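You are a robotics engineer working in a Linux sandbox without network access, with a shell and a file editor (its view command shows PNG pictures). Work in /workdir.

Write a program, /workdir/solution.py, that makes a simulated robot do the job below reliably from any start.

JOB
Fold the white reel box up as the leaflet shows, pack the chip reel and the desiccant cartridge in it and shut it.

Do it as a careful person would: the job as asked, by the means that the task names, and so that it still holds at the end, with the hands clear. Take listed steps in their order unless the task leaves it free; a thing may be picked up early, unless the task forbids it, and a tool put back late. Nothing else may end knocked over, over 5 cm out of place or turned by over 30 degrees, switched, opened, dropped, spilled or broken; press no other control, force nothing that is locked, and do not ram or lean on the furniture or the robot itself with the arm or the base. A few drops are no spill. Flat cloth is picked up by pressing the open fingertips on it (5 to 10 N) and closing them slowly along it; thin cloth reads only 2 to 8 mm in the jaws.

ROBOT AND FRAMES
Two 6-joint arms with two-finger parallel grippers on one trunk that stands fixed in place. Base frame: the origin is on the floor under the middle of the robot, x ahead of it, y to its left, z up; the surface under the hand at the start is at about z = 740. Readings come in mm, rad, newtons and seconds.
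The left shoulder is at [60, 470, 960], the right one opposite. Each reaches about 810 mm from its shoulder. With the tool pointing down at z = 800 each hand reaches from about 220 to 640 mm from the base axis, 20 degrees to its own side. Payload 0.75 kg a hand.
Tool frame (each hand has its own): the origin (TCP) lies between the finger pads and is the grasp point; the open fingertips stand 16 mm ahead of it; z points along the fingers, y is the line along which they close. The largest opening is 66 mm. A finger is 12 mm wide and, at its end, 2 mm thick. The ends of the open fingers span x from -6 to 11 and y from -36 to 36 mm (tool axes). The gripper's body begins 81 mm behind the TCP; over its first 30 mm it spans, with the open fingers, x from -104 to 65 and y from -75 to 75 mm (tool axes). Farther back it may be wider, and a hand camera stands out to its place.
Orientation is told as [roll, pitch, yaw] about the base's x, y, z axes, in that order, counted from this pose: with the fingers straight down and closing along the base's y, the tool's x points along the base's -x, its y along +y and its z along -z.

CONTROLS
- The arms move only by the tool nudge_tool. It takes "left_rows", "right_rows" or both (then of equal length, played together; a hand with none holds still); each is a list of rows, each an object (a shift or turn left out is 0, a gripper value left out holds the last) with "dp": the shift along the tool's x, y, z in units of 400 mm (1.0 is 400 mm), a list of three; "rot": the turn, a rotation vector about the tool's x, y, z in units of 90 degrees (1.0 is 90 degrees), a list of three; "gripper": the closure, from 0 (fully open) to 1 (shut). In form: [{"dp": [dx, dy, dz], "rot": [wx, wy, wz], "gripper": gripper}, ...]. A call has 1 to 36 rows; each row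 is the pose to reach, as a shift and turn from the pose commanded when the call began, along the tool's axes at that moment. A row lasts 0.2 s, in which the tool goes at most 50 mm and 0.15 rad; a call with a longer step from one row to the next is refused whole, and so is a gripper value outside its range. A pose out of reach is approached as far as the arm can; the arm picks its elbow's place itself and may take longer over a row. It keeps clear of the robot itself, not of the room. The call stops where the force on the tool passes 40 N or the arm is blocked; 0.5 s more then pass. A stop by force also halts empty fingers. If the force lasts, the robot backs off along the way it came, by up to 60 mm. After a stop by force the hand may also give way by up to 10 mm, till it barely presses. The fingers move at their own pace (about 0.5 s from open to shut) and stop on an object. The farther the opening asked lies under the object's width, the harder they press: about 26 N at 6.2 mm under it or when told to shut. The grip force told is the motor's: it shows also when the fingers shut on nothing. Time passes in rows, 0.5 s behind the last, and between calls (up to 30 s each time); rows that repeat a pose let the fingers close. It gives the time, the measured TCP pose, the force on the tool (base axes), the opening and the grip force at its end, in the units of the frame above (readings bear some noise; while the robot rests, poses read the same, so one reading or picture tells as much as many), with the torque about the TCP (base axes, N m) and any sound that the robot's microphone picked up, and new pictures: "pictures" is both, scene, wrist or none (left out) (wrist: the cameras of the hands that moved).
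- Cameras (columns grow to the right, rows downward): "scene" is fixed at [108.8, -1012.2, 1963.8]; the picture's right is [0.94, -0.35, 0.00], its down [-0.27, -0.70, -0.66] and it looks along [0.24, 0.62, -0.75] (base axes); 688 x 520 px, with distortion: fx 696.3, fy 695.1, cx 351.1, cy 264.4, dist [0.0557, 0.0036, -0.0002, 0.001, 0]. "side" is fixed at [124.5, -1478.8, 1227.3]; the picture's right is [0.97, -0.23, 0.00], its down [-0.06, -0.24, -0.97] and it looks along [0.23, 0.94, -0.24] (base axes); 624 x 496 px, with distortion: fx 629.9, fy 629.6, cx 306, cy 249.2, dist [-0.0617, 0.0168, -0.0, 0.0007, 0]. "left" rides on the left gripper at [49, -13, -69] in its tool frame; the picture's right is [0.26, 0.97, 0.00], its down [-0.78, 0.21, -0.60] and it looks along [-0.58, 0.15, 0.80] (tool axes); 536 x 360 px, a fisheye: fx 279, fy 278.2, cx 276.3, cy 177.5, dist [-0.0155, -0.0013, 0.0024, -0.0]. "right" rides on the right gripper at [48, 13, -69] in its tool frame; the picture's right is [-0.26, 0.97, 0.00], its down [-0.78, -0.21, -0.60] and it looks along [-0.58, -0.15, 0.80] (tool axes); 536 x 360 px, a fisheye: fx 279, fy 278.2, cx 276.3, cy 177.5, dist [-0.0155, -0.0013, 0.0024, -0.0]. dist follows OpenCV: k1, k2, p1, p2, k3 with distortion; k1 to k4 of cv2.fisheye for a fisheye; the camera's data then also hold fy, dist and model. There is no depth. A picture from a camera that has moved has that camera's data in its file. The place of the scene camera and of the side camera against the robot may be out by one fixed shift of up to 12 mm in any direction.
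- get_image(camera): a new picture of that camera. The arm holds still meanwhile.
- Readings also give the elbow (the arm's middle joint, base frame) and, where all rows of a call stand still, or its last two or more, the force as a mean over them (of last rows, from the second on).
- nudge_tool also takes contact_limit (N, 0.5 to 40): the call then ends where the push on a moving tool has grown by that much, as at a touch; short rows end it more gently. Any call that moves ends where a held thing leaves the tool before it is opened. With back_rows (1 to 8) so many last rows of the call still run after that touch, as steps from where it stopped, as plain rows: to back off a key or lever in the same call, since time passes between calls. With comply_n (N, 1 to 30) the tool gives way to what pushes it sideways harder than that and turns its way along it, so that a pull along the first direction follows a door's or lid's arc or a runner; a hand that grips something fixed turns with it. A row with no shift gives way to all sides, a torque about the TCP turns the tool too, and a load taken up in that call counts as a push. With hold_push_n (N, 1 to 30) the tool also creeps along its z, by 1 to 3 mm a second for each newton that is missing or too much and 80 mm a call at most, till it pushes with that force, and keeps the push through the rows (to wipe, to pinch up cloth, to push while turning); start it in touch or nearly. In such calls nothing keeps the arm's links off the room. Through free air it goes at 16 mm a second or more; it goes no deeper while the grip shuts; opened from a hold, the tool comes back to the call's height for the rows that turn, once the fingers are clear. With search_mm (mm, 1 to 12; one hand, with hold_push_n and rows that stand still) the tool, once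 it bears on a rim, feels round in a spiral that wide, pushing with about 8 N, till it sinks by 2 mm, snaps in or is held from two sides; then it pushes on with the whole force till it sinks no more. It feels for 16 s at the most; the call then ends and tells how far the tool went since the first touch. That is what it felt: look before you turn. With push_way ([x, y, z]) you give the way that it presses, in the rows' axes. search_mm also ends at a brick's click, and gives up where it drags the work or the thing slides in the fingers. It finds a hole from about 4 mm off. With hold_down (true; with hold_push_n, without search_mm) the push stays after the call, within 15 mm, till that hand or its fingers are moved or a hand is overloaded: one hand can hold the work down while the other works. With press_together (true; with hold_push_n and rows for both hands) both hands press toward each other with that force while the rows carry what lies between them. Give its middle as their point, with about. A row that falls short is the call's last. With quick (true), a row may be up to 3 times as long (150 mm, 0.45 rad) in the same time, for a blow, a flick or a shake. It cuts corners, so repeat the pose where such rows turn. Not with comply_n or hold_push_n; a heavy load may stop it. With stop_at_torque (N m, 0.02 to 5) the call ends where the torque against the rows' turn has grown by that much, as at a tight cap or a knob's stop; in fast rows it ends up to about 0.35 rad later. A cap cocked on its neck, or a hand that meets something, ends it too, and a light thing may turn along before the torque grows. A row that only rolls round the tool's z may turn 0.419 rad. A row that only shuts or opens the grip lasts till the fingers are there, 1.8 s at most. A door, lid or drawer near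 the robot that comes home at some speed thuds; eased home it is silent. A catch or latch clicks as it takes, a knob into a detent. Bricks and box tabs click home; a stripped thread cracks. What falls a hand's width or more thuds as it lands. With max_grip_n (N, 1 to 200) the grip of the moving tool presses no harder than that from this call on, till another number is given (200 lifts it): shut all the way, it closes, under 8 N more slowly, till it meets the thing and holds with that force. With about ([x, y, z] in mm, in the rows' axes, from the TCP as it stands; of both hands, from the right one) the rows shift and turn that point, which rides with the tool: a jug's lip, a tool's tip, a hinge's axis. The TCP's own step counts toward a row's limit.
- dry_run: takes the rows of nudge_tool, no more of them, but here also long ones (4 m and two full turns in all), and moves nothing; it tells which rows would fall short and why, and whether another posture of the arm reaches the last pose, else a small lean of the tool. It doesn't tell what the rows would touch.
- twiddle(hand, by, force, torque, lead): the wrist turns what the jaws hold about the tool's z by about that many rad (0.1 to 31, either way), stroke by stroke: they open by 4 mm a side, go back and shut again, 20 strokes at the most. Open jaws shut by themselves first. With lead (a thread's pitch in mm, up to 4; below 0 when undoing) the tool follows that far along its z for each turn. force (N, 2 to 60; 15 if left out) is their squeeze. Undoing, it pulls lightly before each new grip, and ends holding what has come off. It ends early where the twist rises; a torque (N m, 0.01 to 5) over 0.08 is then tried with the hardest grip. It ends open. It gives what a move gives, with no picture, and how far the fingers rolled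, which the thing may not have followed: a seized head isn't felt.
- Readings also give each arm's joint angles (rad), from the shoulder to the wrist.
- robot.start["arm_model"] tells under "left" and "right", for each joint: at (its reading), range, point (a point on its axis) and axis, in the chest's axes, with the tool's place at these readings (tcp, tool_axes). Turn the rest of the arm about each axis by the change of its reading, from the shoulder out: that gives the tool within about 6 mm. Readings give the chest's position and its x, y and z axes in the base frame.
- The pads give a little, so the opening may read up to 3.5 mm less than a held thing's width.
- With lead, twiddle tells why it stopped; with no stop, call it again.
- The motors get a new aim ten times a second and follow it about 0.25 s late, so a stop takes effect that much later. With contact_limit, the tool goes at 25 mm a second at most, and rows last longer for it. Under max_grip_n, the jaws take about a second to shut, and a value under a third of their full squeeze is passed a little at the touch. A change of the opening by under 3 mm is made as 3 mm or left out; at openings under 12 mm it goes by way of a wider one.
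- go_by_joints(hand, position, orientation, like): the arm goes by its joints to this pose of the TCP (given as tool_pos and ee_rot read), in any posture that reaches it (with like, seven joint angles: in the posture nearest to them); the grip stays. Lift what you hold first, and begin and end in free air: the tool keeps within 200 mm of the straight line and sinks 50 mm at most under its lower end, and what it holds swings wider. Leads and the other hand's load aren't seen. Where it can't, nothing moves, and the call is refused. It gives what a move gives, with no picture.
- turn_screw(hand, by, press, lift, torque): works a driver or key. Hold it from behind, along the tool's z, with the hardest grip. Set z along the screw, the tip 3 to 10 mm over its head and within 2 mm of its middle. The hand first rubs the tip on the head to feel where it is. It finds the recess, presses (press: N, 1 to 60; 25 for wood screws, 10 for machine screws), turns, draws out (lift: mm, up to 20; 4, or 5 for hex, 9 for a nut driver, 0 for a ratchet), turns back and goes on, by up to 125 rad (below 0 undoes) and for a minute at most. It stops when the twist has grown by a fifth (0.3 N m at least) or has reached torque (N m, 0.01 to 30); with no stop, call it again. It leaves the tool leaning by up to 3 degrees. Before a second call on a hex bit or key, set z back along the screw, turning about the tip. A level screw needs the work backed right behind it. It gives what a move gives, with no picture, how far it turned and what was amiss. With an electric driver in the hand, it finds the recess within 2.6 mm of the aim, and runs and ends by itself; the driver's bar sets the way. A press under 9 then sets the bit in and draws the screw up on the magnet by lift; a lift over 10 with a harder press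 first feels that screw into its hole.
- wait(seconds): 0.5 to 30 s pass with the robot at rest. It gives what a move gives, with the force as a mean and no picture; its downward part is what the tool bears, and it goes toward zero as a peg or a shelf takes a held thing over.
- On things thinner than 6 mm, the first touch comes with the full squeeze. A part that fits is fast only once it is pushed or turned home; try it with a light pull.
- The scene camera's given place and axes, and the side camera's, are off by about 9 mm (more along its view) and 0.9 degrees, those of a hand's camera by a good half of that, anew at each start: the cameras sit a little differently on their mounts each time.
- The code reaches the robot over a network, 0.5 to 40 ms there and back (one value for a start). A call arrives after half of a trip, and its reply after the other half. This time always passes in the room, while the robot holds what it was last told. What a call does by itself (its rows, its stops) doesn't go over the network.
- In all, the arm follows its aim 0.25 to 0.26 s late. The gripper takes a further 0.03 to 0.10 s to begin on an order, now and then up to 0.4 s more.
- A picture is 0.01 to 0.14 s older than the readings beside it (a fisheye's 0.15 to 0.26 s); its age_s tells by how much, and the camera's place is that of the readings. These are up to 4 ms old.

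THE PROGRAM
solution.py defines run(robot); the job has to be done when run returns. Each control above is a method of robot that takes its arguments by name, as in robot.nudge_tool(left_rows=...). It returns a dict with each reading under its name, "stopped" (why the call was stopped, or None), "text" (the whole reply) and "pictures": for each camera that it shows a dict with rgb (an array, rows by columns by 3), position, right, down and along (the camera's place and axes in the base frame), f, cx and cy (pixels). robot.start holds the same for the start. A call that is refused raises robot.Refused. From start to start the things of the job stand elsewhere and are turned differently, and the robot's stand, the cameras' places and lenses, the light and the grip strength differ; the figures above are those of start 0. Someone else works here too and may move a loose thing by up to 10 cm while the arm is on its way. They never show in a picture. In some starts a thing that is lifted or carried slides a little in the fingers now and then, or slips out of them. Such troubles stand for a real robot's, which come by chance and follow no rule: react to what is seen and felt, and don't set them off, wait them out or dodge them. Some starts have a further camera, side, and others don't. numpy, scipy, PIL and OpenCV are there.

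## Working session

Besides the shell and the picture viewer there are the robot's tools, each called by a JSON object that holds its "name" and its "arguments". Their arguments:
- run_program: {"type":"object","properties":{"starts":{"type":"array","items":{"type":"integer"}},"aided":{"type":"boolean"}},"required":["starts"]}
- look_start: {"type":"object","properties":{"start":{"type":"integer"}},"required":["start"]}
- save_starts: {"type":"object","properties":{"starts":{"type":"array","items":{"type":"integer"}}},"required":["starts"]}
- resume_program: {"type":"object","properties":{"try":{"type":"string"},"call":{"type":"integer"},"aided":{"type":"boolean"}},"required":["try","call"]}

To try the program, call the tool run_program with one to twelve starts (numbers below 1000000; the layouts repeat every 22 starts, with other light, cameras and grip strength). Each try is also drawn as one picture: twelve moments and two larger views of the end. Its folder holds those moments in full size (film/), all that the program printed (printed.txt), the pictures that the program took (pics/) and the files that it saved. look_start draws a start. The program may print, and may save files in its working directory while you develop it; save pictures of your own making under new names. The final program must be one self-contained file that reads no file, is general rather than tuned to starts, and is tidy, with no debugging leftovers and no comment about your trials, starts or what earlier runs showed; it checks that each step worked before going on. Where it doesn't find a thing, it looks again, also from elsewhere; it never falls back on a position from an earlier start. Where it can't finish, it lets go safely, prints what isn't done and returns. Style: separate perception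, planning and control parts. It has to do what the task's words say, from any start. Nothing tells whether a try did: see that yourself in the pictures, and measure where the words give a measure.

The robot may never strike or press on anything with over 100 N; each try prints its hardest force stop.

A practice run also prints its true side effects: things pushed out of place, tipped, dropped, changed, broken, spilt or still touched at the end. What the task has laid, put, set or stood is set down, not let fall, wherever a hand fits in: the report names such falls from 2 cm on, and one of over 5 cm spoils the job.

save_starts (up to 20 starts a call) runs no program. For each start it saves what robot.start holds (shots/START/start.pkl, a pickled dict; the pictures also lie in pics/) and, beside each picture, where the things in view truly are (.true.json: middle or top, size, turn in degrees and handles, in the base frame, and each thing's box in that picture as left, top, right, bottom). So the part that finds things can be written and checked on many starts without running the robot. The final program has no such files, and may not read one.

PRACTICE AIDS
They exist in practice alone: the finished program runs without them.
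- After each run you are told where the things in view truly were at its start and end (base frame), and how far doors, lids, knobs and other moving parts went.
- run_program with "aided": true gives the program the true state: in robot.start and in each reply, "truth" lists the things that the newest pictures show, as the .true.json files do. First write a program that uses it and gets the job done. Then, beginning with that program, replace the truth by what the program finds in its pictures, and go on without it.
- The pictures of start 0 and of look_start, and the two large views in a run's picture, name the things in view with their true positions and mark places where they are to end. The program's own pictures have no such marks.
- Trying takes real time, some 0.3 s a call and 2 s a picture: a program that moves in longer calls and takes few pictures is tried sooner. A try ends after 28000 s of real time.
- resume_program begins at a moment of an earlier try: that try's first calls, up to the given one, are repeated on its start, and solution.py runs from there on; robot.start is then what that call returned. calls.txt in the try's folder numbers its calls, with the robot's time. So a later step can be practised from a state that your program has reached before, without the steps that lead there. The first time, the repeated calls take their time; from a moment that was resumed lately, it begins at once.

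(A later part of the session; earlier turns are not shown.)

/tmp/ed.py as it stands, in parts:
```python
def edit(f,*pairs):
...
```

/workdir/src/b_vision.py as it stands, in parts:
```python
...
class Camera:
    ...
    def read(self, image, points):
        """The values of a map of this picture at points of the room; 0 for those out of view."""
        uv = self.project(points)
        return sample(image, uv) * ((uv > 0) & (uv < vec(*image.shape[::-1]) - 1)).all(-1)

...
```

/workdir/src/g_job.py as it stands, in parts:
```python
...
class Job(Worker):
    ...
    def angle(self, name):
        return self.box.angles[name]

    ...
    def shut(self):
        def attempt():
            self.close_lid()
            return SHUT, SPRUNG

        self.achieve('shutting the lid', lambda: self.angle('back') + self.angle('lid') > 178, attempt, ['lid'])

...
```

```bash
cd /workdir && cat src/f_control.py src/e_plan3.py; cat dev/shim.py; cat dev/ed.py
```

```text
# ======================================================================================================
# Control: soft joints with friction, driven through nudge_tool
# ======================================================================================================

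STIFFNESS = vec(95, 265, 227, 35, 37, 20) * 1000


def sag_and_slack(q):
    """How far gravity and friction keep each joint from its command."""
    upper, fore = np.sin(q[1] + ELBOW_OFFSET), np.sin(q[1] + q[2])
    return (vec(0, .0035 + .017 * upper + .006 * fore, .001 + .007 * fore, 0, .001, 0),
            vec(.0022, .0075 + .0105 * max(upper, 0), .0068, .001, .0038, .0005))


class Stopped(Failure):
    """The robot ended a move early."""


class Arm:
    """What one arm was last told, and which way the friction in each of its joints stands."""

    def __init__(self, hand):
        self.hand, self.gap, self.rub, self.bias = hand, OPEN, np.zeros(6), np.zeros(6)
        self.aim = self.q = self.command = None
        self.adrift = False

    def lead(self, q, force=np.zeros(3), tip=np.zeros(3)):
        """The joint command that brings the arm to q and lets it push there."""
        posture, (sag, slack) = Posture(self.hand, q), sag_and_slack(q)
        self.rub, self.q = np.clip(self.rub + (q - self.q) / .002, -1, 1), q
        push = posture.jacobian(posture.p + posture.R @ tip) @ force / STIFFNESS
        return np.clip(q - sag + slack * self.rub + push + self.bias, LOWEST - .08, HIGHEST)


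class Rig:
    """Moves the hands to poses in the frame of the estimate, and takes pictures."""

    def __init__(self, robot, estimate):
        self.robot, self.estimate, self.reading = robot, estimate, robot.start
        self.arms, self.mounts, self.clicks = {hand: Arm(hand) for hand in HANDS}, {}, 0
        for hand in HANDS:
            self._resume(hand)

    def read_pose(self, hand):
        return vec(*self.reading[hand + '_tool_pos']), Rotation.from_euler('xyz', self.reading[hand + '_ee_rot']).as_matrix() @ HAND_DOWN

    def joints(self, hand):
        return inverse(hand, *self.read_pose(hand))[0]

    def width(self, hand):
        return self.reading[hand + '_gripper_width']

    def aim(self, hand):
        return self.arms[hand].aim

    def actual(self, hand):
        """The last aim, moved to where the hand has got to."""
        aim, (p, R) = self.aim(hand), self.estimate.kinematics(hand).pose(self.joints(hand))
        return aim.but(point=p + R @ aim.tip, R=R)

    def _resume(self, hand):
        """Take the present pose as the commanded one, as the robot does after a stop."""
        arm = self.arms[hand]
        arm.q = arm.command = self.joints(hand)
        arm.bias, arm.adrift = np.zeros(6), True
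        arm.aim = Aim(*self.estimate.kinematics(hand).pose(arm.q), np.zeros(3), arm.gap).by(arm.aim.tip if arm.aim else fingertip())

    def synchronise(self, hand, rise=0.):
        """Command a pose outright, so that later rows count from a known one."""
        arm, (p, R) = self.arms[hand], self.read_pose(hand)
        arm.q = self.joints(hand)
        arm.command = arm.lead(inverse(hand, p + rise * EZ, R)[0])
        self._command(hand)
        arm.aim = Aim(*self.estimate.kinematics(hand).pose(arm.q), np.zeros(3), arm.gap).by(arm.aim.tip)

    def _command(self, hand):
        goal = Posture(hand, self.arms[hand].command)
        angles = Rotation.from_matrix(goal.R @ HAND_DOWN).as_euler('xyz')
        self.reading = self.robot.go_by_joints(hand=hand, position=goal.p.tolist(), orientation=angles.tolist(),
                                               like=list(self.reading[hand + '_joint angles']))
        self.arms[hand].adrift = False

    def move(self, hand, *aims, **options):
        self.move_both({hand: aims}, **options)

    def move_both(self, paths, **options):
        commands = {}
        for hand, aims in paths.items():
            arm, kinematics, rows = self.arms[hand], self.estimate.kinematics(hand), rows_between(self.aim(hand), aims)
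            joints, margins = kinematics.joints(*stacked(rows)[:2])
            if margins.min() < -.06 or abs(np.diff([arm.q, *joints], axis=0)).max() > 1.2:
                raise Unreachable(f'the {hand} hand cannot reach')
            commands[hand] = list(zip(joints, rows))
        for hand, aims in paths.items():
            arm = self.arms[hand]
            commands[hand] = [(arm.lead(q, row.force, row.tip), row.gap) for q, row in commands[hand]]
            arm.aim = aims[-1].but()
        self._play(commands, options)

    def push(self, hand, force, way):
        """Push from where the hand has got to, with the joints ready to move along a way."""
        arm, aim = self.arms[hand], self.actual(hand)
        arm.q, arm.aim = self.estimate.kinematics(hand).joints(aim.tcp - 3 * way, aim.R)[0], aim
        self.move(hand, aim.but(force=force))

    def insist(self, hand, gain=1.):
        """Add what each joint lags behind to the commands that follow, until the hand lets up."""
        arm = self.arms[hand]
        arm.bias = arm.bias + gain * np.clip(arm.q - self.joints(hand), -.035, .035)

    def let_up(self, hand):
        self.arms[hand].bias = np.zeros(6)

    def wait(self, seconds):
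        self.reading = self.robot.wait(seconds=seconds)

    def lag(self, hand):
        return self.aim(hand).point - self.actual(hand).point

    def travel(self, hand, postures, goal):
        """Follow joint angles through free air to an aim."""
        arm = self.arms[hand]
        self.let_up(hand)
        commands = [(arm.lead(q), goal.gap) for q in postures + postures[-1:] * goal.hold]
        arm.aim = goal.free()
        if commands:
            self._play({hand: commands}, {})
        if arm.adrift or np.linalg.norm(self.lag(hand)) > 8:
            with suppress(self.robot.Refused):
                self._command(hand)

    def _play(self, commands, options):
        steps = {hand: [] for hand in commands}
        last = {hand: self.arms[hand].command for hand in commands}
        for i in range(max(len(rows) for rows in commands.values())):
            wanted = {hand: rows[min(i, len(rows) - 1)] for hand, rows in commands.items()}
            ends = [(Posture(hand, last[hand]), Posture(hand, q)) for hand, (q, _) in wanted.items()]
            parts = 1 + int(max(max(np.linalg.norm(a.p - b.p) / 46, np.linalg.norm(rotvec(a.R.T @ b.R)) / .14) for a, b in ends))
            for hand, (q, gap) in wanted.items():
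                steps[hand] += [(between, gap) for between in np.linspace(last[hand], q, parts + 1)[1:]]
                last[hand] = q
        for first in range(0, len(steps[hand]), 36):
            rows = {hand + '_rows': self._rows(self.arms[hand], part[first:first + 36]) for hand, part in steps.items()}
            self.reading = self.robot.nudge_tool(**rows, **options)
            self.clicks += self.reading['text'].count('click')
            stop, short = self.reading['stopped'], 'out of reach' in self.reading['text']
            if stop and 'held thing' in stop:
                row = re.search(r'row (\d+)', stop)
                return self._play_on(steps, first + (int(row[1]) if row else 36), options)
            if stop or short:
                for hand in HANDS:
                    self._resume(hand)
                raise Stopped(stop or 'a pose was out of reach')

    def _play_on(self, steps, done, options):
        """The robot also stops where card merely slides out from between the fingers: play the remaining rows."""
        rest = {hand: rows[min(done, len(rows)) - 1:] for hand, rows in steps.items()}
        for hand in sorted(HANDS, key=steps.__contains__):
            if hand in steps:
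                self.arms[hand].command, self.arms[hand].gap = steps[hand][max(len(steps[hand]) - len(rest[hand]) - 1, 0)]
            try:
                self._command(hand)
            except self.robot.Refused:
                self.arms[hand].command, self.arms[hand].adrift = self.joints(hand), True
        self._play(rest, options)

    @staticmethod
    def _rows(arm, steps):
        origin, rows = Posture(arm.hand, arm.command), []
        for q, gap in steps:
            posture = Posture(arm.hand, q)
            rows.append({'dp': ((posture.p - origin.p) @ origin.R / 400).tolist(),
                         'rot': (rotvec(origin.R.T @ posture.R) / (np.pi / 2)).tolist()})
            if abs(gap - arm.gap) >= 3 or gap != arm.gap and gap in (0, OPEN):
                rows[-1]['gripper'], arm.gap = float(np.clip(1 - gap / OPEN, 0, 1)), gap
            arm.command = q
        return rows

    def balls(self, hand):
        return arm_balls(self.estimate.kinematics(hand), self.joints(hand), self.aim(hand).gap)

    def shot(self, source):
        """A new picture, once the arms have come to rest."""
        self.wait(.5)
        camera = Camera(self.robot.get_image(camera=source)['pictures'][source])
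        if source not in HANDS:
            shot = Shot(source, camera)
            for hand in HANDS:
                shot.tones.hide(self.estimate.camera(shot)[0], *self.balls(hand))
            return shot
        p, R = self.read_pose(source)
        mount, share = self.mounts.get(source, (None, 0))
        if share < .93 and self.width(source) > OPEN - 1:
            fitted = fit_mount(camera.moved(R.T, -R.T @ p), self.width(source))
            mount, share = self.mounts[source] = fitted if fitted[1] >= share else (mount, share)
        camera.p, camera.R = mount.p, mount.R
        return Shot(source, camera, self.joints(source))


# ======================================================================================================
# Planning: the steps, and the ways to do each
# ======================================================================================================

FINGER_CHOICES, SWINGS = (1, -1), (0, -12, 12, -24, 24)
WALLS = ('side+', 'side-', 'front')
NOTCHES = np.array(_symmetric([(113.5, -179.5), (108.5, 378), (131, 176)]))
EYE, GAZE = vec(49, 0, -69), unit(vec(-.35, 0, .94))

# Sites (x, y, degrees) around which both arms reach the tray, the lid, or a box that is nearly shut
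TRAY_HOME, LID_HOME, SHUT_HOME = (410, -10, -12), (405, -130, -4), (400, -10, 0)


@dataclass
class Way:
    """One way to do a step: its path for a box, how much it is liked, where (u, v) the other hand may pin the box,
    and where the hand needs the table under it."""
    path: partial
    liking: float = 0.
    pins: list = ()
    feet: list = ()

    def outline(self, box):
        """A few poses that stand for the whole path."""
        return stacked([aim for stage in self.path(box) for aim in stage[::-3][::-1]])

    def __getitem__(self, key):
        return self.path.keywords[key]


@dataclass
class Step:
    """The ways to do a step and the panels that they touch. The other hand either takes one of the helpers' ways,
    or pins the box with some force (u, v, z) and opening. Sweep gives the blocks that the card moves through."""
    ways: list
    touches: tuple
    home: tuple = TRAY_HOME
    pin_force: tuple = (0, 0, -15)
    pin_gap: float = OPEN
    helpers: list = ()
    sweep: partial = None
    hands: tuple = HANDS


def sign_of(name):
    return -1 if name.endswith('-') else 1


def roll_step(name):
    """Give a side a first bend, by lifting the blank at the opposite edge."""
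    s = sign_of(name)
    ways = [Way(partial(roll_path, name=sided('side', -s), along=along, finger=finger, swing=swing), -abs(swing) / 100,
                [(s * 137, np.clip(along + shift, -70, 70)) for shift in (0, -40, 40)], [(-s * 166, along)])
            for along, finger, swing in product((-85, -40, 0, 40, 85), FINGER_CHOICES, SWINGS)]
    return Step(ways, (sided('side', -s),), pin_force=(-3.5 * s, 0, -15), sweep=partial(tipped_blocks, pinned=name, degrees=36))


def tilt_step(name):
    """Give a panel a first bend, by tipping the box about its crease."""
    s, kind = sign_of(name), name.rstrip('+-')
    walls, alongs, pins, top, share, gap, home = {
        'side': ([sided('side', -s)], (-70, 0, 70), [(s * 137, v) for v in (0, -60, 60)], 45, 1, OPEN, TRAY_HOME),
        'front': (['side+', 'side-'], (20, 60), [(u, -142) for u in (0, -50, 50)], 42, 1, 20, TRAY_HOME),
        'wing': ([sided('side', -s)], (-20, 60), [(s * 128, v) for v in (270, 240, 310)], 45, 1, 30, LID_HOME),
        'flap': (['front'], (-50, 0, 50), [(u, 402) for u in (0, -50, 50)], 45, .5, 30, LID_HOME)}[kind]
    ways = [Way(partial(tilt_path, name=wall, along=along, finger=finger, swing=swing, pinned=name, top=top, share=share), -abs(swing) / 200, pins)
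            for wall, along, finger, swing in product(walls, alongs, FINGER_CHOICES, (0, -15, 15, -30, 30))]
    return Step(ways, tuple(walls), home, (0, 0, -8), gap, sweep=partial(tipped_blocks, pinned=name, degrees=top))


def fold_step(name, final):
    s, kind = sign_of(name), name.rstrip('+-')
    places = {'side': [(v, [(-s * u, np.clip(v, -65, 65)) for u in (20, 60)]) for v in (-85, -40, 0, 40, 85)],
              'wing': [(v, [(-s * u, max(v - back, 200)) for back in (0, 50) for u in (0, 50)]) for v in (230, 280, 330)],
              'flap': [(u, [(u, v) for v in (280, 250, 225)]) for u in (-55, 0, 55)]}[kind]
    ways = [Way(partial(fold_path, name=name, along=along, finger=finger, swing=swing, final=final, lean=lean),
                -abs(swing) / 100 + (lean - 14) / 40, pins)
            for (along, pins), finger, swing, lean in product(places, FINGER_CHOICES, SWINGS, (8, 14))]
    return Step(ways, (name,), TRAY_HOME if kind == 'side' else LID_HOME, (*3 * vec(*PANELS[name][2]), -14))


def ear_step(name, final):
    ways = [Way(partial(ear_path, name=name, heading=heading, lean=lean, finger=finger, final=final), -lean / 50,
                [(0, -PANELS[name][2][1] * v) for v in (20, 55)])
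            for (heading, lean), finger in product([(0, 0), *product(range(0, 360, 45), (10, 20))], FINGER_CHOICES)]
    return Step(ways, (PANELS[name][0],), pin_force=(0, 0, -10))


def front_step(path, brace):
    ways = [Way(partial(path, finger=finger, swing=swing), -abs(swing) / 100, [(u, v) for v in (40, 10) for u in (0, -40, 40)])
            for finger, swing in product(FINGER_CHOICES, SWINGS)]
    return Step(ways, ('front', 'front ear+', 'front ear-'), pin_force=(0, brace, -15))


def raise_step():
    ways = [Way(partial(raise_path, along=along, finger=finger, swing=swing), -abs(swing) / 150, [(along, v) for v in (-40, -65)])
            for along, finger, swing in product((-40, 0, 40), FINGER_CHOICES, SWINGS)]
    return Step(ways, ('back',), LID_HOME, (0, 0, -9), sweep=lambda box: lid_blocks(box, (25, 5), (55, 10), (90, 0), (90, 26)))


def lay_step(name, hand):
    if name == 'reel':
        ways = [Way(partial(lay_reel_path, heading=heading, finger=finger)) for heading, finger in product((45, 135), FINGER_CHOICES)]
    else:
        ways = [Way(partial(lay_cartridge_path, heading=heading, finger=finger, lean=lean), -abs(lean) / 100)
< truncated lines 305-401 >
......, 0] - self.edge[0] - self.edge[1] * points[..., 1]

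    def space(self, points):
        """How far sets of points keep from the robot's platform and the things."""
        return np.min([block.distance(points).min(-1) for block in (PLATFORM, *self.blocks())], 0)

    def plan(self, box, step):
        return self._plan(box, step, self._outlines(box, step.ways))

    @staticmethod
    def _outlines(box, ways):
        p, R, gap = map(np.array, zip(*(way.outline(box) for way in ways)))
        return box.local(p), box.R.T @ R, gap

    def _plan(self, box, step, outlines, least=-.3):
        swept = step.sweep(box) if step.sweep else []
        limit = min((self.space(np.vstack([block.points() for block in swept])) - 3) / 15, 1) if swept else 1
        if limit < least:
            return Plan()
        p, R, gap = outlines[0] @ box.R.T + box.origin, box.R @ outlines[1], outlines[2]
        rooms = {hand: self.room(hand, box, step.touches) for hand in step.hands}
        rated = [(ease, hand, i) for hand in step.hands for i, ease in enumerate(np.minimum(rooms[hand].ease_of(p, R, gap), limit))
                 if ease > least and all(self.support(box.at(*foot)) > 0 for foot in step.ways[i].feet)]
        best, merit, known = Plan(), -np.inf, {}
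        for ease, hand, i in sorted(rated, key=lambda r: -r[0] - step.ways[r[2]].liking)[:25]:
            way, helper = step.ways[i], None
            if ease + way.liking > merit and (way.pins or step.helpers):
                arm = rooms[hand].swept(p[i], R[i], gap[i])
                helper_ease, helper = self._helper(other(hand), box, step, arm) if step.helpers else \
                    self._pin(other(hand), box, step, way.pins, swept, arm, known)
                ease = min(ease, helper_ease)
            if ease + way.liking > merit and ease > least:
                best, merit = Plan(ease, hand, way, helper), ease + way.liking
        return best

    def _helper(self, hand, box, step, arm):
        room = self.room(hand, box, step.touches).beside(arm)
        eases = room.ease_of(*map(np.array, zip(*(way.outline(box) for way in step.helpers))))
        best = np.argmax(eases + [way.liking for way in step.helpers])
        return eases[best], step.helpers[best].path

    def _pin(self, hand, box, step, spots, swept, arm, known):
        """The most comfortable way to press on one of some spots beside the other arm, and its ease."""
        key = hand, tuple(spots)
        if key not in known:
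            room, stances = self.room(hand, box), Stances(hand, np.array([box.at(*spot, CARD) for spot in spots]))
            room.blocks += swept
            poses = stances.presses(step.pin_gap, np.outer((35, 0), EZ))
            known[key] = room, stances, poses, np.where(self.support(stances.points) > 0, room.ease_of(*poses), -np.inf)
        room, stances, poses, alone = known[key]
        chosen = np.argsort(-alone - stances.liking)[:60]
        eases = np.minimum(alone[chosen], room.beside(arm).ease_of(*(part[chosen, 1:] for part in poses)))
        best = np.argmax(eases + stances.liking[chosen])
        return 1.5 * eases[best], partial(pin_path, spot=spots[stances.index[chosen[best]]], R=stances.R[chosen[best]],
                                          force=step.pin_force, gap=step.pin_gap)

    def free_sites(self, box, home):
        """Sites to which the box can slide straight from here, the nearest to a home first."""
        home = home_site(box, home)
        sites = home + grid((-72, 108, 18), (-175, 175, 25), (-.5, .75, .125))
        apart = lambda site: np.linalg.norm((sites - site) * vec(1.6, 1, 250), axis=1)
        sites = sites[np.argsort(apart(home) + .4 * apart(box.site))]
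        rim = edge_points(box.placed(0, 0, 0))
        now = self.space(placed(rim, box.site))
        for site in sites[self.support(sites) > 75]:
            if self.space(placed(rim, site)) > 18 and self.space(placed(rim, np.linspace(box.site, site, 8))).min() > min(now - 1, 12):
                yield site

    def site_for(self, box, step):
        """A site where the step is easier than here, if there is one."""
        outlines = self._outlines(box, step.ways)
        best, ease = None, max(self._plan(box, step, outlines).ease + .1, -.1)
        for tried, site in enumerate(islice(self.free_sites(box, step.home), 500)):
            if ease > self.GOOD - tried / 1000:
                break
            plan = self._plan(box.placed(*site), step, outlines, ease)
            if plan.way:
                best, ease = site, plan.ease
        return best

    def drag(self, box, site):
        """Paths on which the fingertips, in opposite notches of the blank, slide it to another site; and their ease."""
        tracks = np.array([[box.placed(*between).at(*notch) for between in np.linspace(box.site, site, 5)] for notch in NOTCHES])
        options = {}
        for hand in HANDS:
            room, stances = self.room(hand, box), Stances(hand, tracks[:, 2])
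            eases = room.ease_of(*stances.presses(0, (tracks - tracks[:, 2:3])[stances.index])).reshape(len(tracks), -1)
            eases = np.minimum(eases + Stances.LIKING - (Stances.ANGLES[:, 1] > 20), self.support(tracks).min(1)[:, None] / 15 - .5)
            options[hand] = [(row.max(), drag_path(track, R[row.argmax()]))
                             for row, track, R in zip(eases, tracks, stances.R.reshape(len(tracks), -1, 3, 3))]
        pairs = [(min(options['left'][i][0], options['right'][j][0]), options['left'][i][1], options['right'][j][1])
                 for i, j in np.argwhere((NOTCHES[:, None] * NOTCHES < 0).all(2))]
        for ease, left, right in sorted(pairs, key=lambda pair: -pair[0])[:30]:
            if all(self.room('left', box).beside(self.room('right', box).swept(*stacked([b]))).ease([a]) > min(ease, .3) - .01 for a, b in zip(left, right)):
                return ease, {'left': left, 'right': right}
        return -np.inf, None

    def take(self, box, name):
        """The best way to take a thing; its path is made from the thing's site."""
        ways = [Way(partial(take_reel_path, slant=slant, finger=finger), -abs(slant) / 100)
                for slant, finger in product((0, -15, 15, -30, 30), FINGER_CHOICES)] if name == 'reel' else \
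            [Way(partial(take_cartridge_path, finger=finger, lean=lean), -abs(lean) / 100) for finger, lean in product(FINGER_CHOICES, (0, -15, 15))]
        outlines = [np.array(part) for part in zip(*(way.outline(self.things[name]) for way in ways))]
        plans = [Plan(ease, hand, way) for hand in HANDS for way, ease in zip(ways, self.room(hand, box, but=name).ease_of(*outlines))]
        return max(plans, key=lambda plan: plan.ease + plan.way.liking)

    def parking(self, box, is_bare):
        """A site for the cartridge out of the blank's way, unless it is there already."""
        needed = np.vstack([edge_points(box.placed(*between)) for turned in (-.15, .25)
                            for between in np.linspace(box.site, home_site(box, TRAY_HOME) + turned * EZ, 4)])
        now = self.things['cartridge']
        sites = np.vstack([now, grid((300, 620, 20), (-660, 660, 20), (0, 0, 1))])
        room = np.linalg.norm(sites[:, None, :2] - needed[:, :2], axis=2).min(1)
        around = placed(np.array([(x, y, TABLE) for x, y in ring(55) + ring(20, count=4)]), sites)
        clear = np.min([block.distance(around).min(1) for block in self.blocks('cartridge')], 0) > 70
        near = np.linalg.norm((sites - SHOULDER[self.take(box, 'cartridge').hand])[:, :2], axis=1) < 540
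        merit = np.where(is_bare(around).all(1) & clear & near, np.minimum(room, 150) - np.linalg.norm((sites - now)[:, :2], axis=1) / 20, 0)
        return sites[np.argmax(merit)] if room[0] < 60 and merit.max() > room[0] + 15 else None

    def set_down(self, box, hand, site):
        paths = [put_cartridge_path(vec(*site[:2], TABLE), about_z(site[2]), finger, 0) for finger in FINGER_CHOICES]
        return max(paths, key=lambda path: self.room(hand, box).ease(sum(path, [])))

    def order_of_sides(self, box):
        """The far side first, unless the near one is much easier to begin with."""
        far, near = WALLS[:2] if np.cos(box.yaw) > 0 else WALLS[1::-1]

        def best_ease(step):
            site = None if self.plan(box, step).ease > self.FAIR else self.site_for(box, step)
            return self.plan(box if site is None else box.placed(*site), step).ease

        ease = best_ease(roll_step(far))
        return (far, near) if ease > .1 or ease > best_ease(roll_step(near)) - .1 else (near, far)

    def _gazes(self, box, hand, point, distance):
        """Aims at which a hand's camera sees a point clear of the fingers, their lines of sight, and their ease."""
        tip, R = EYE + distance * GAZE, Stances(hand, point[None]).R
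        return [Aim(point, axes, tip) for axes in R], R @ GAZE, self.room(hand, box).ease_of((point - R @ tip)[:, None], R[:, None], OPEN)

    def viewpoints(self, box, name):
        """For each hand, the better one first, the aim from which it sees best how far a panel is folded."""
        point, motion = box.at(*np.mean(PANELS[name][3], 0), 0, name), box.frames[name][0][:, 2] * (name != 'base')
        options = []
        for hand in HANDS:
            aims, sight, ease = self._gazes(box, hand, point, 250)
            merit = 2 * np.minimum(ease, .5) + np.minimum(np.linalg.norm(np.cross(sight, motion), axis=1), .8) - .3 * sight[:, 2] + Stances.LIKING / 10
            options.append((merit.max(), hand, aims[merit.argmax()]))
        return [(hand, aim) for merit, hand, aim in sorted(options, key=lambda option: -option[0]) if merit > .8]

    def close_looks(self, box, hand):
        """Aims from which a hand sees the blank in postures that differ much."""
        options = []
        for u, v in product((-90, 90), (-110, 110, 260)):
            aims, _, ease = self._gazes(box, hand, box.at(u, v), 200)
            options += [aim for aim, easy in zip(aims, ease > .6) if easy]
        joints = self.estimate.kinematics(hand).joints(*stacked(options)[:2])[0] * vec(2, 2, 2, 1, 2, .5)
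        chosen = [np.argmin(np.linalg.norm(joints - joints.mean(0), axis=1))]
        for _ in range(3):
            chosen.append(np.argmax(np.linalg.norm(joints[:, None] - joints[chosen], axis=2).min(1)))
        return [options[i] for i in sorted(chosen, key=lambda i: joints[i, 5])]

import pickle, base64, traceback
np.set_printoptions(suppress=True, precision=1, linewidth=200)
class Count:
    def __init__(s,robot,n=0): s._r=robot; s.n=n; s.start=robot.start; s.Refused=robot.Refused; s.T={}; s.new=set(); s.note(robot.start)
    def note(s,r):
        s.new=set()
        for t in r.get('truth',[]): n=t['name'].replace('white reel box','').strip(); s.T[n]=t; s.new.add(n)
        return r
    def __getattr__(s,k):
        f=getattr(s._r,k)
        def call(**a):
            s.n+=1; r=f(**a); open('texts.txt','a').write('#%d %s %s\n%s\n'%(s.n,k,{x:len(v) if isinstance(v,list) else v for x,v in a.items()},r.get('text','')[:900])); return s.note(r)
        return call
TN={'side+':'right side','side-':'left side','back ear+':'right back ear','back ear-':'left back ear','front ear+':'right front ear','front ear-':'left front ear','front':'front wall','top':'wall top','inner':'inner wall','back':'back wall','lid':'lid','wing+':'right lid wing','wing-':'left lid wing','flap':'lid flap'}
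DEV=dict(marks={},shots=[],log=[])
def true_box():
    r=DEV['robot']; b=r.T['']; c=vec(*b['centre']); y=np.radians(b['yaw'])
    if 'lid' in r.new and 'back wall' in r.T:
        d=vec(*r.T['back wall' if abs(r.T['back wall']['now'])>2 else 'lid']['pivot'])-c; y2=np.arctan2(d[1],d[0])-np.pi/2
        if abs(wrap(y2-y))<0.012: y=y+wrap(y2-y)/2
    return Box(c[0],c[1],y,{k:r.T[v]['now'] for k,v in TN.items() if v in r.T})
def say(*names):
    r=DEV['robot']; b=r.T.get('')
    if b is None: return ''
    return '[%d %d y%d%s '%(*b['centre'][:2],b['yaw'],' TILT%s z%d'%(b['tilt'],b['centre'][2]) if b['tilt'] else '')+' '.join('%s=%s%s'%(n,r.T[TN[n]]['now'] if TN[n] in r.T else '','' if TN[n] in r.new else '?') for n in names)+']'
def mark(name,job):
    r=job.rig.robot; job.rig.robot=None; reading=job.rig.reading; job.rig.reading={k:v for k,v in reading.items() if k not in('pictures','text','truth')}
    for m,_ in job.rig.mounts.values(): m.rgb=None
    DEV['marks'][name]=dict(n=r.n,T=dict(r.T),job=freeze(job),step=DEV.get('step',0)); job.rig.robot=r; job.rig.reading=reading
    pickle.dump(DEV['marks'],open('marks.pkl','wb'))
def freeze(o):
    if type(o).__name__ in globals() and hasattr(o,'__dict__') and type(o) is globals()[type(o).__name__]: return ('@obj',type(o).__name__,id(o),freeze(o.__dict__))
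    if isinstance(o,dict): return {k:freeze(v) for k,v in o.items()}
    if isinstance(o,(list,tuple)): return type(o)(freeze(v) for v in o)
    return o.copy() if isinstance(o,np.ndarray) else o
def thaw(o,memo):
    if isinstance(o,tuple) and len(o)==4 and isinstance(o[0],str) and o[0]=='@obj':
        if o[2] not in memo: memo[o[2]]=object.__new__(globals()[o[1]]); memo[o[2]].__dict__.update(thaw(o[3],memo))
        return memo[o[2]]
    if isinstance(o,dict): return {k:thaw(v,memo) for k,v in o.items()}
    if isinstance(o,(list,tuple)): return type(o)(thaw(v,memo) for v in o)
    return o
_play0=Rig._play
def _play(s,commands,options):
    _play0(s,commands,options)
    for h in commands:
        a=s.arms[h]; DEV['log'].append(dict(h=h,cmd=a.command.copy(),q=a.q.copy(),rub=a.rub.copy(),meas=s.joints(h),force=a.aim.force,z=a.aim.point[2],F=s.reading[h+'_ft_force'],M=s.reading[h+'_moment'],n=s.robot.n))
Rig._play=_play
_shot0=Rig.shot
def _shot(s,source):
    sh=_shot0(s,source); r=s.robot; cam=dict(sh.camera.__dict__); cam['rgb']=cv2.imencode('.png',cam['rgb'])[1]
    tb=true_box() if '' in r.T else None
    DEV['shots'].append(dict(n=r.n,source=source,cam=cam,q=sh.q,x=s.estimate.x.copy(),P=s.estimate.P.copy(),T={k:v for k,v in r.T.items()},new=set(r.new),true=tb and (tb.origin,tb.yaw,tb.angles))); return sh
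Rig.shot=_shot
def run(robot):
    st=pickle.loads(base64.b64decode(STATE)) if 'STATE' in globals() else None
    r=DEV['robot']=Count(robot,st['n'] if st else 0); job=None
    if st:
        r.T={**st['T'],**r.T}; job=thaw(st['job'],{}); job.rig.robot=r; job.rig.reading=robot.start; DEV['step']=st['step']
    try: trial(r,job)
    except Exception: print(' < '.join('%s:%d'%(f.name,f.lineno) for f in traceback.extract_tb(__import__('sys').exc_info()[2])[:0:-1] if f.name[0]!='_'),traceback.format_exc().splitlines()[-1][:200])
    pickle.dump((DEV['shots'],DEV['log']),open('rec.pkl','wb'))
def edit(f,*pairs):
    p='/workdir/'+f; s=open(p).read()
    for a,b in zip(pairs[::2],pairs[1::2]):
        if isinstance(a,tuple):
            i=s.index(a[0]); j=s.index(a[1],i+1); s=s[:i]+b+s[j:]
        else:
            assert s.count(a)==1,(s.count(a),a); s=s.replace(a,b)
    open(p,'w').write(s)
```

```bash
cd /workdir && python3 - <<'E'
exec(open('/workdir/dev/ed.py').read())
edit('src/g_job.py',"self.angle('lid') > 178","self.angle('lid') > 174")
E
echo "SYNC=False" > dev/free.py; dev/mk "free whole"; ls runs | tail -5; sed -n 100,205p src/e_plan3.py
```

```text
083_start0
084_start0
084_start17
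084_start3
084_start8

def lay_step(name, hand):
    if name == 'reel':
        ways = [Way(partial(lay_reel_path, heading=heading, finger=finger)) for heading, finger in product((45, 135), FINGER_CHOICES)]
    else:
        ways = [Way(partial(lay_cartridge_path, heading=heading, finger=finger, lean=lean), -abs(lean) / 100)
                for heading, finger, lean in product(range(0, 180, 30), FINGER_CHOICES, (0, -15, 15))]
    return Step(ways, WALLS, SHUT_HOME, hands=(hand,))


def nudge_step(heading, off, goal):
    return Step([Way(partial(nudge_reel_path, heading=heading, finger=finger, off=off, goal=goal)) for finger in FINGER_CHOICES], WALLS, SHUT_HOME)


def shut_step():
    return Step([Way(partial(flap_path, lean=lean), -abs(lean - 26) / 60) for lean in (18, 26, 36)], tuple(HINGES), SHUT_HOME,
                helpers=[Way(partial(shut_path, finger=finger, swing=swing), -abs(swing) / 100) for finger, swing in product(FINGER_CHOICES, SWINGS)],
                sweep=lambda box: lid_blocks(box, (60, 10), (90, 20), (90, 50)))


def carry_step(walls, site):
    return Step([Way(partial(carry_path, name=wall, along=along, finger=finger, swing=swing, site=site), -abs(swing) / 200 - abs(along) / 400)
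                 for wall, along, finger, swing in product(walls, (-60, 0, 60), FINGER_CHOICES, (0, -20, 20, -40, 40))], walls)


# ======================================================================================================
# Planning: which hand does a step and how, what the other hand does, and where the box has to stand
# ======================================================================================================

@dataclass
class Plan:
    """The helper gives the other hand's path for a box."""
    ease: float = -np.inf
    hand: str = None
    way: Way = None
    helper: partial = None


def thing_blocks(name, site):
    """The room that a thing takes up."""
    R = about_z(site[2])
    parts = {'reel': [((0, 0, REEL_HEIGHT), R, (90, 10, 90)), ((0, 0, TABLE), R, (62, 35, 42))], 'holder': [((0, 0, TABLE), R, (62, 35, 42))],
             'cartridge': [((0, 0, TABLE), R, CARTRIDGE * vec(1, 1, 2))],
             'leaflet': [((0, 0, 872), R @ turn(EY, -54), (166, 212, 5)), ((60, 0, TABLE), R, (140, 225, 20))]}
    return [Block(placed(vec(*centre)[None], site)[0], axes, vec(*half)) for centre, axes, half in parts[name]]


def home_site(box, home):
    """A home, mirrored for a box that has its lid to the right."""
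    x, y, yaw = home[0], home[1] * np.sign(np.cos(box.yaw)), np.radians(home[2] if np.cos(box.yaw) > 0 else 180 - home[2])
    return vec(x, y, box.yaw + wrap(yaw - box.yaw))


def edge_points(box):
    table = EDGE_TABLE[::4]
    return box.place(np.c_[table[:, :2], np.zeros(len(table))], table[:, 4].astype(int))


def rest_aim(hand):
    side = np.sign(SHOULDER[hand][1])
    return Aim(vec(390, side * 370, 1060), attitude(-side * 75, 24))


def survey_aims(hand):
    side = np.sign(SHOULDER[hand][1])
    return [Aim(vec(x, side * y, 1075), attitude(side * heading, 0)) for x, y, heading in ((410, 340, 60), (340, 190, -15), (390, 170, -95))]


class Stances:
    """Attitudes for one hand at some points of the table, and how much each is liked; those at the first points more."""
    ANGLES = grid((-75, 75, 25), (6, 46, 10), (0, 270, 90))
    ATTITUDES = np.array([attitude(*angles) for angles in ANGLES])
    LIKING = -abs(ANGLES[:, 0]) / 500 - abs(ANGLES[:, 1] - 15) / 200 - ANGLES[:, 2] % 180 / 250

    def __init__(self, hand, points):
        outward = np.arctan2(*(points - SHOULDER[hand]).T[1::-1])
        self.R = (about_z(outward)[:, None] @ self.ATTITUDES).reshape(-1, 3, 3)
        self.index = np.repeat(np.arange(len(points)), len(self.ANGLES))
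        self.points, self.liking = points[self.index], np.tile(self.LIKING, len(points)) - .07 * self.index

    def presses(self, gap, shifts):
        """For each attitude, the poses that press at some shifts from its point."""
        tips, gaps = pressing_tip(self.R, gap)
        p = (self.points - np.einsum('nij,nj->ni', self.R, tips))[:, None] + shifts
        return p, np.broadcast_to(self.R[:, None], (*p.shape, 3)), np.broadcast_to(gaps[:, None], p.shape[:2])


class Planner:
    """Knows the things on the table (name: site) and its near edge, and chooses among the ways to do a step."""
    FAIR, GOOD = .2, .5

    def __init__(self, estimate):
        self.estimate, self.things, self.edge = estimate, {}, vec(300, 0)

    def blocks(self, but=None):
        return [block for name, site in self.things.items() if name != but for block in thing_blocks(name, site)]

    def room(self, hand, box, touches=(), but=None):
        return Room(self.estimate.kinematics(hand), self.blocks(but), raised_blocks(box, touches))

    def support(self, points):
        """How far points lie within the table's edge."""
        return points[..., 0] - self.edge[0] - self.edge[1] * points[..., 1]

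    def space(self, points):
        """How far sets of points keep from the robot's platform and the things."""
```

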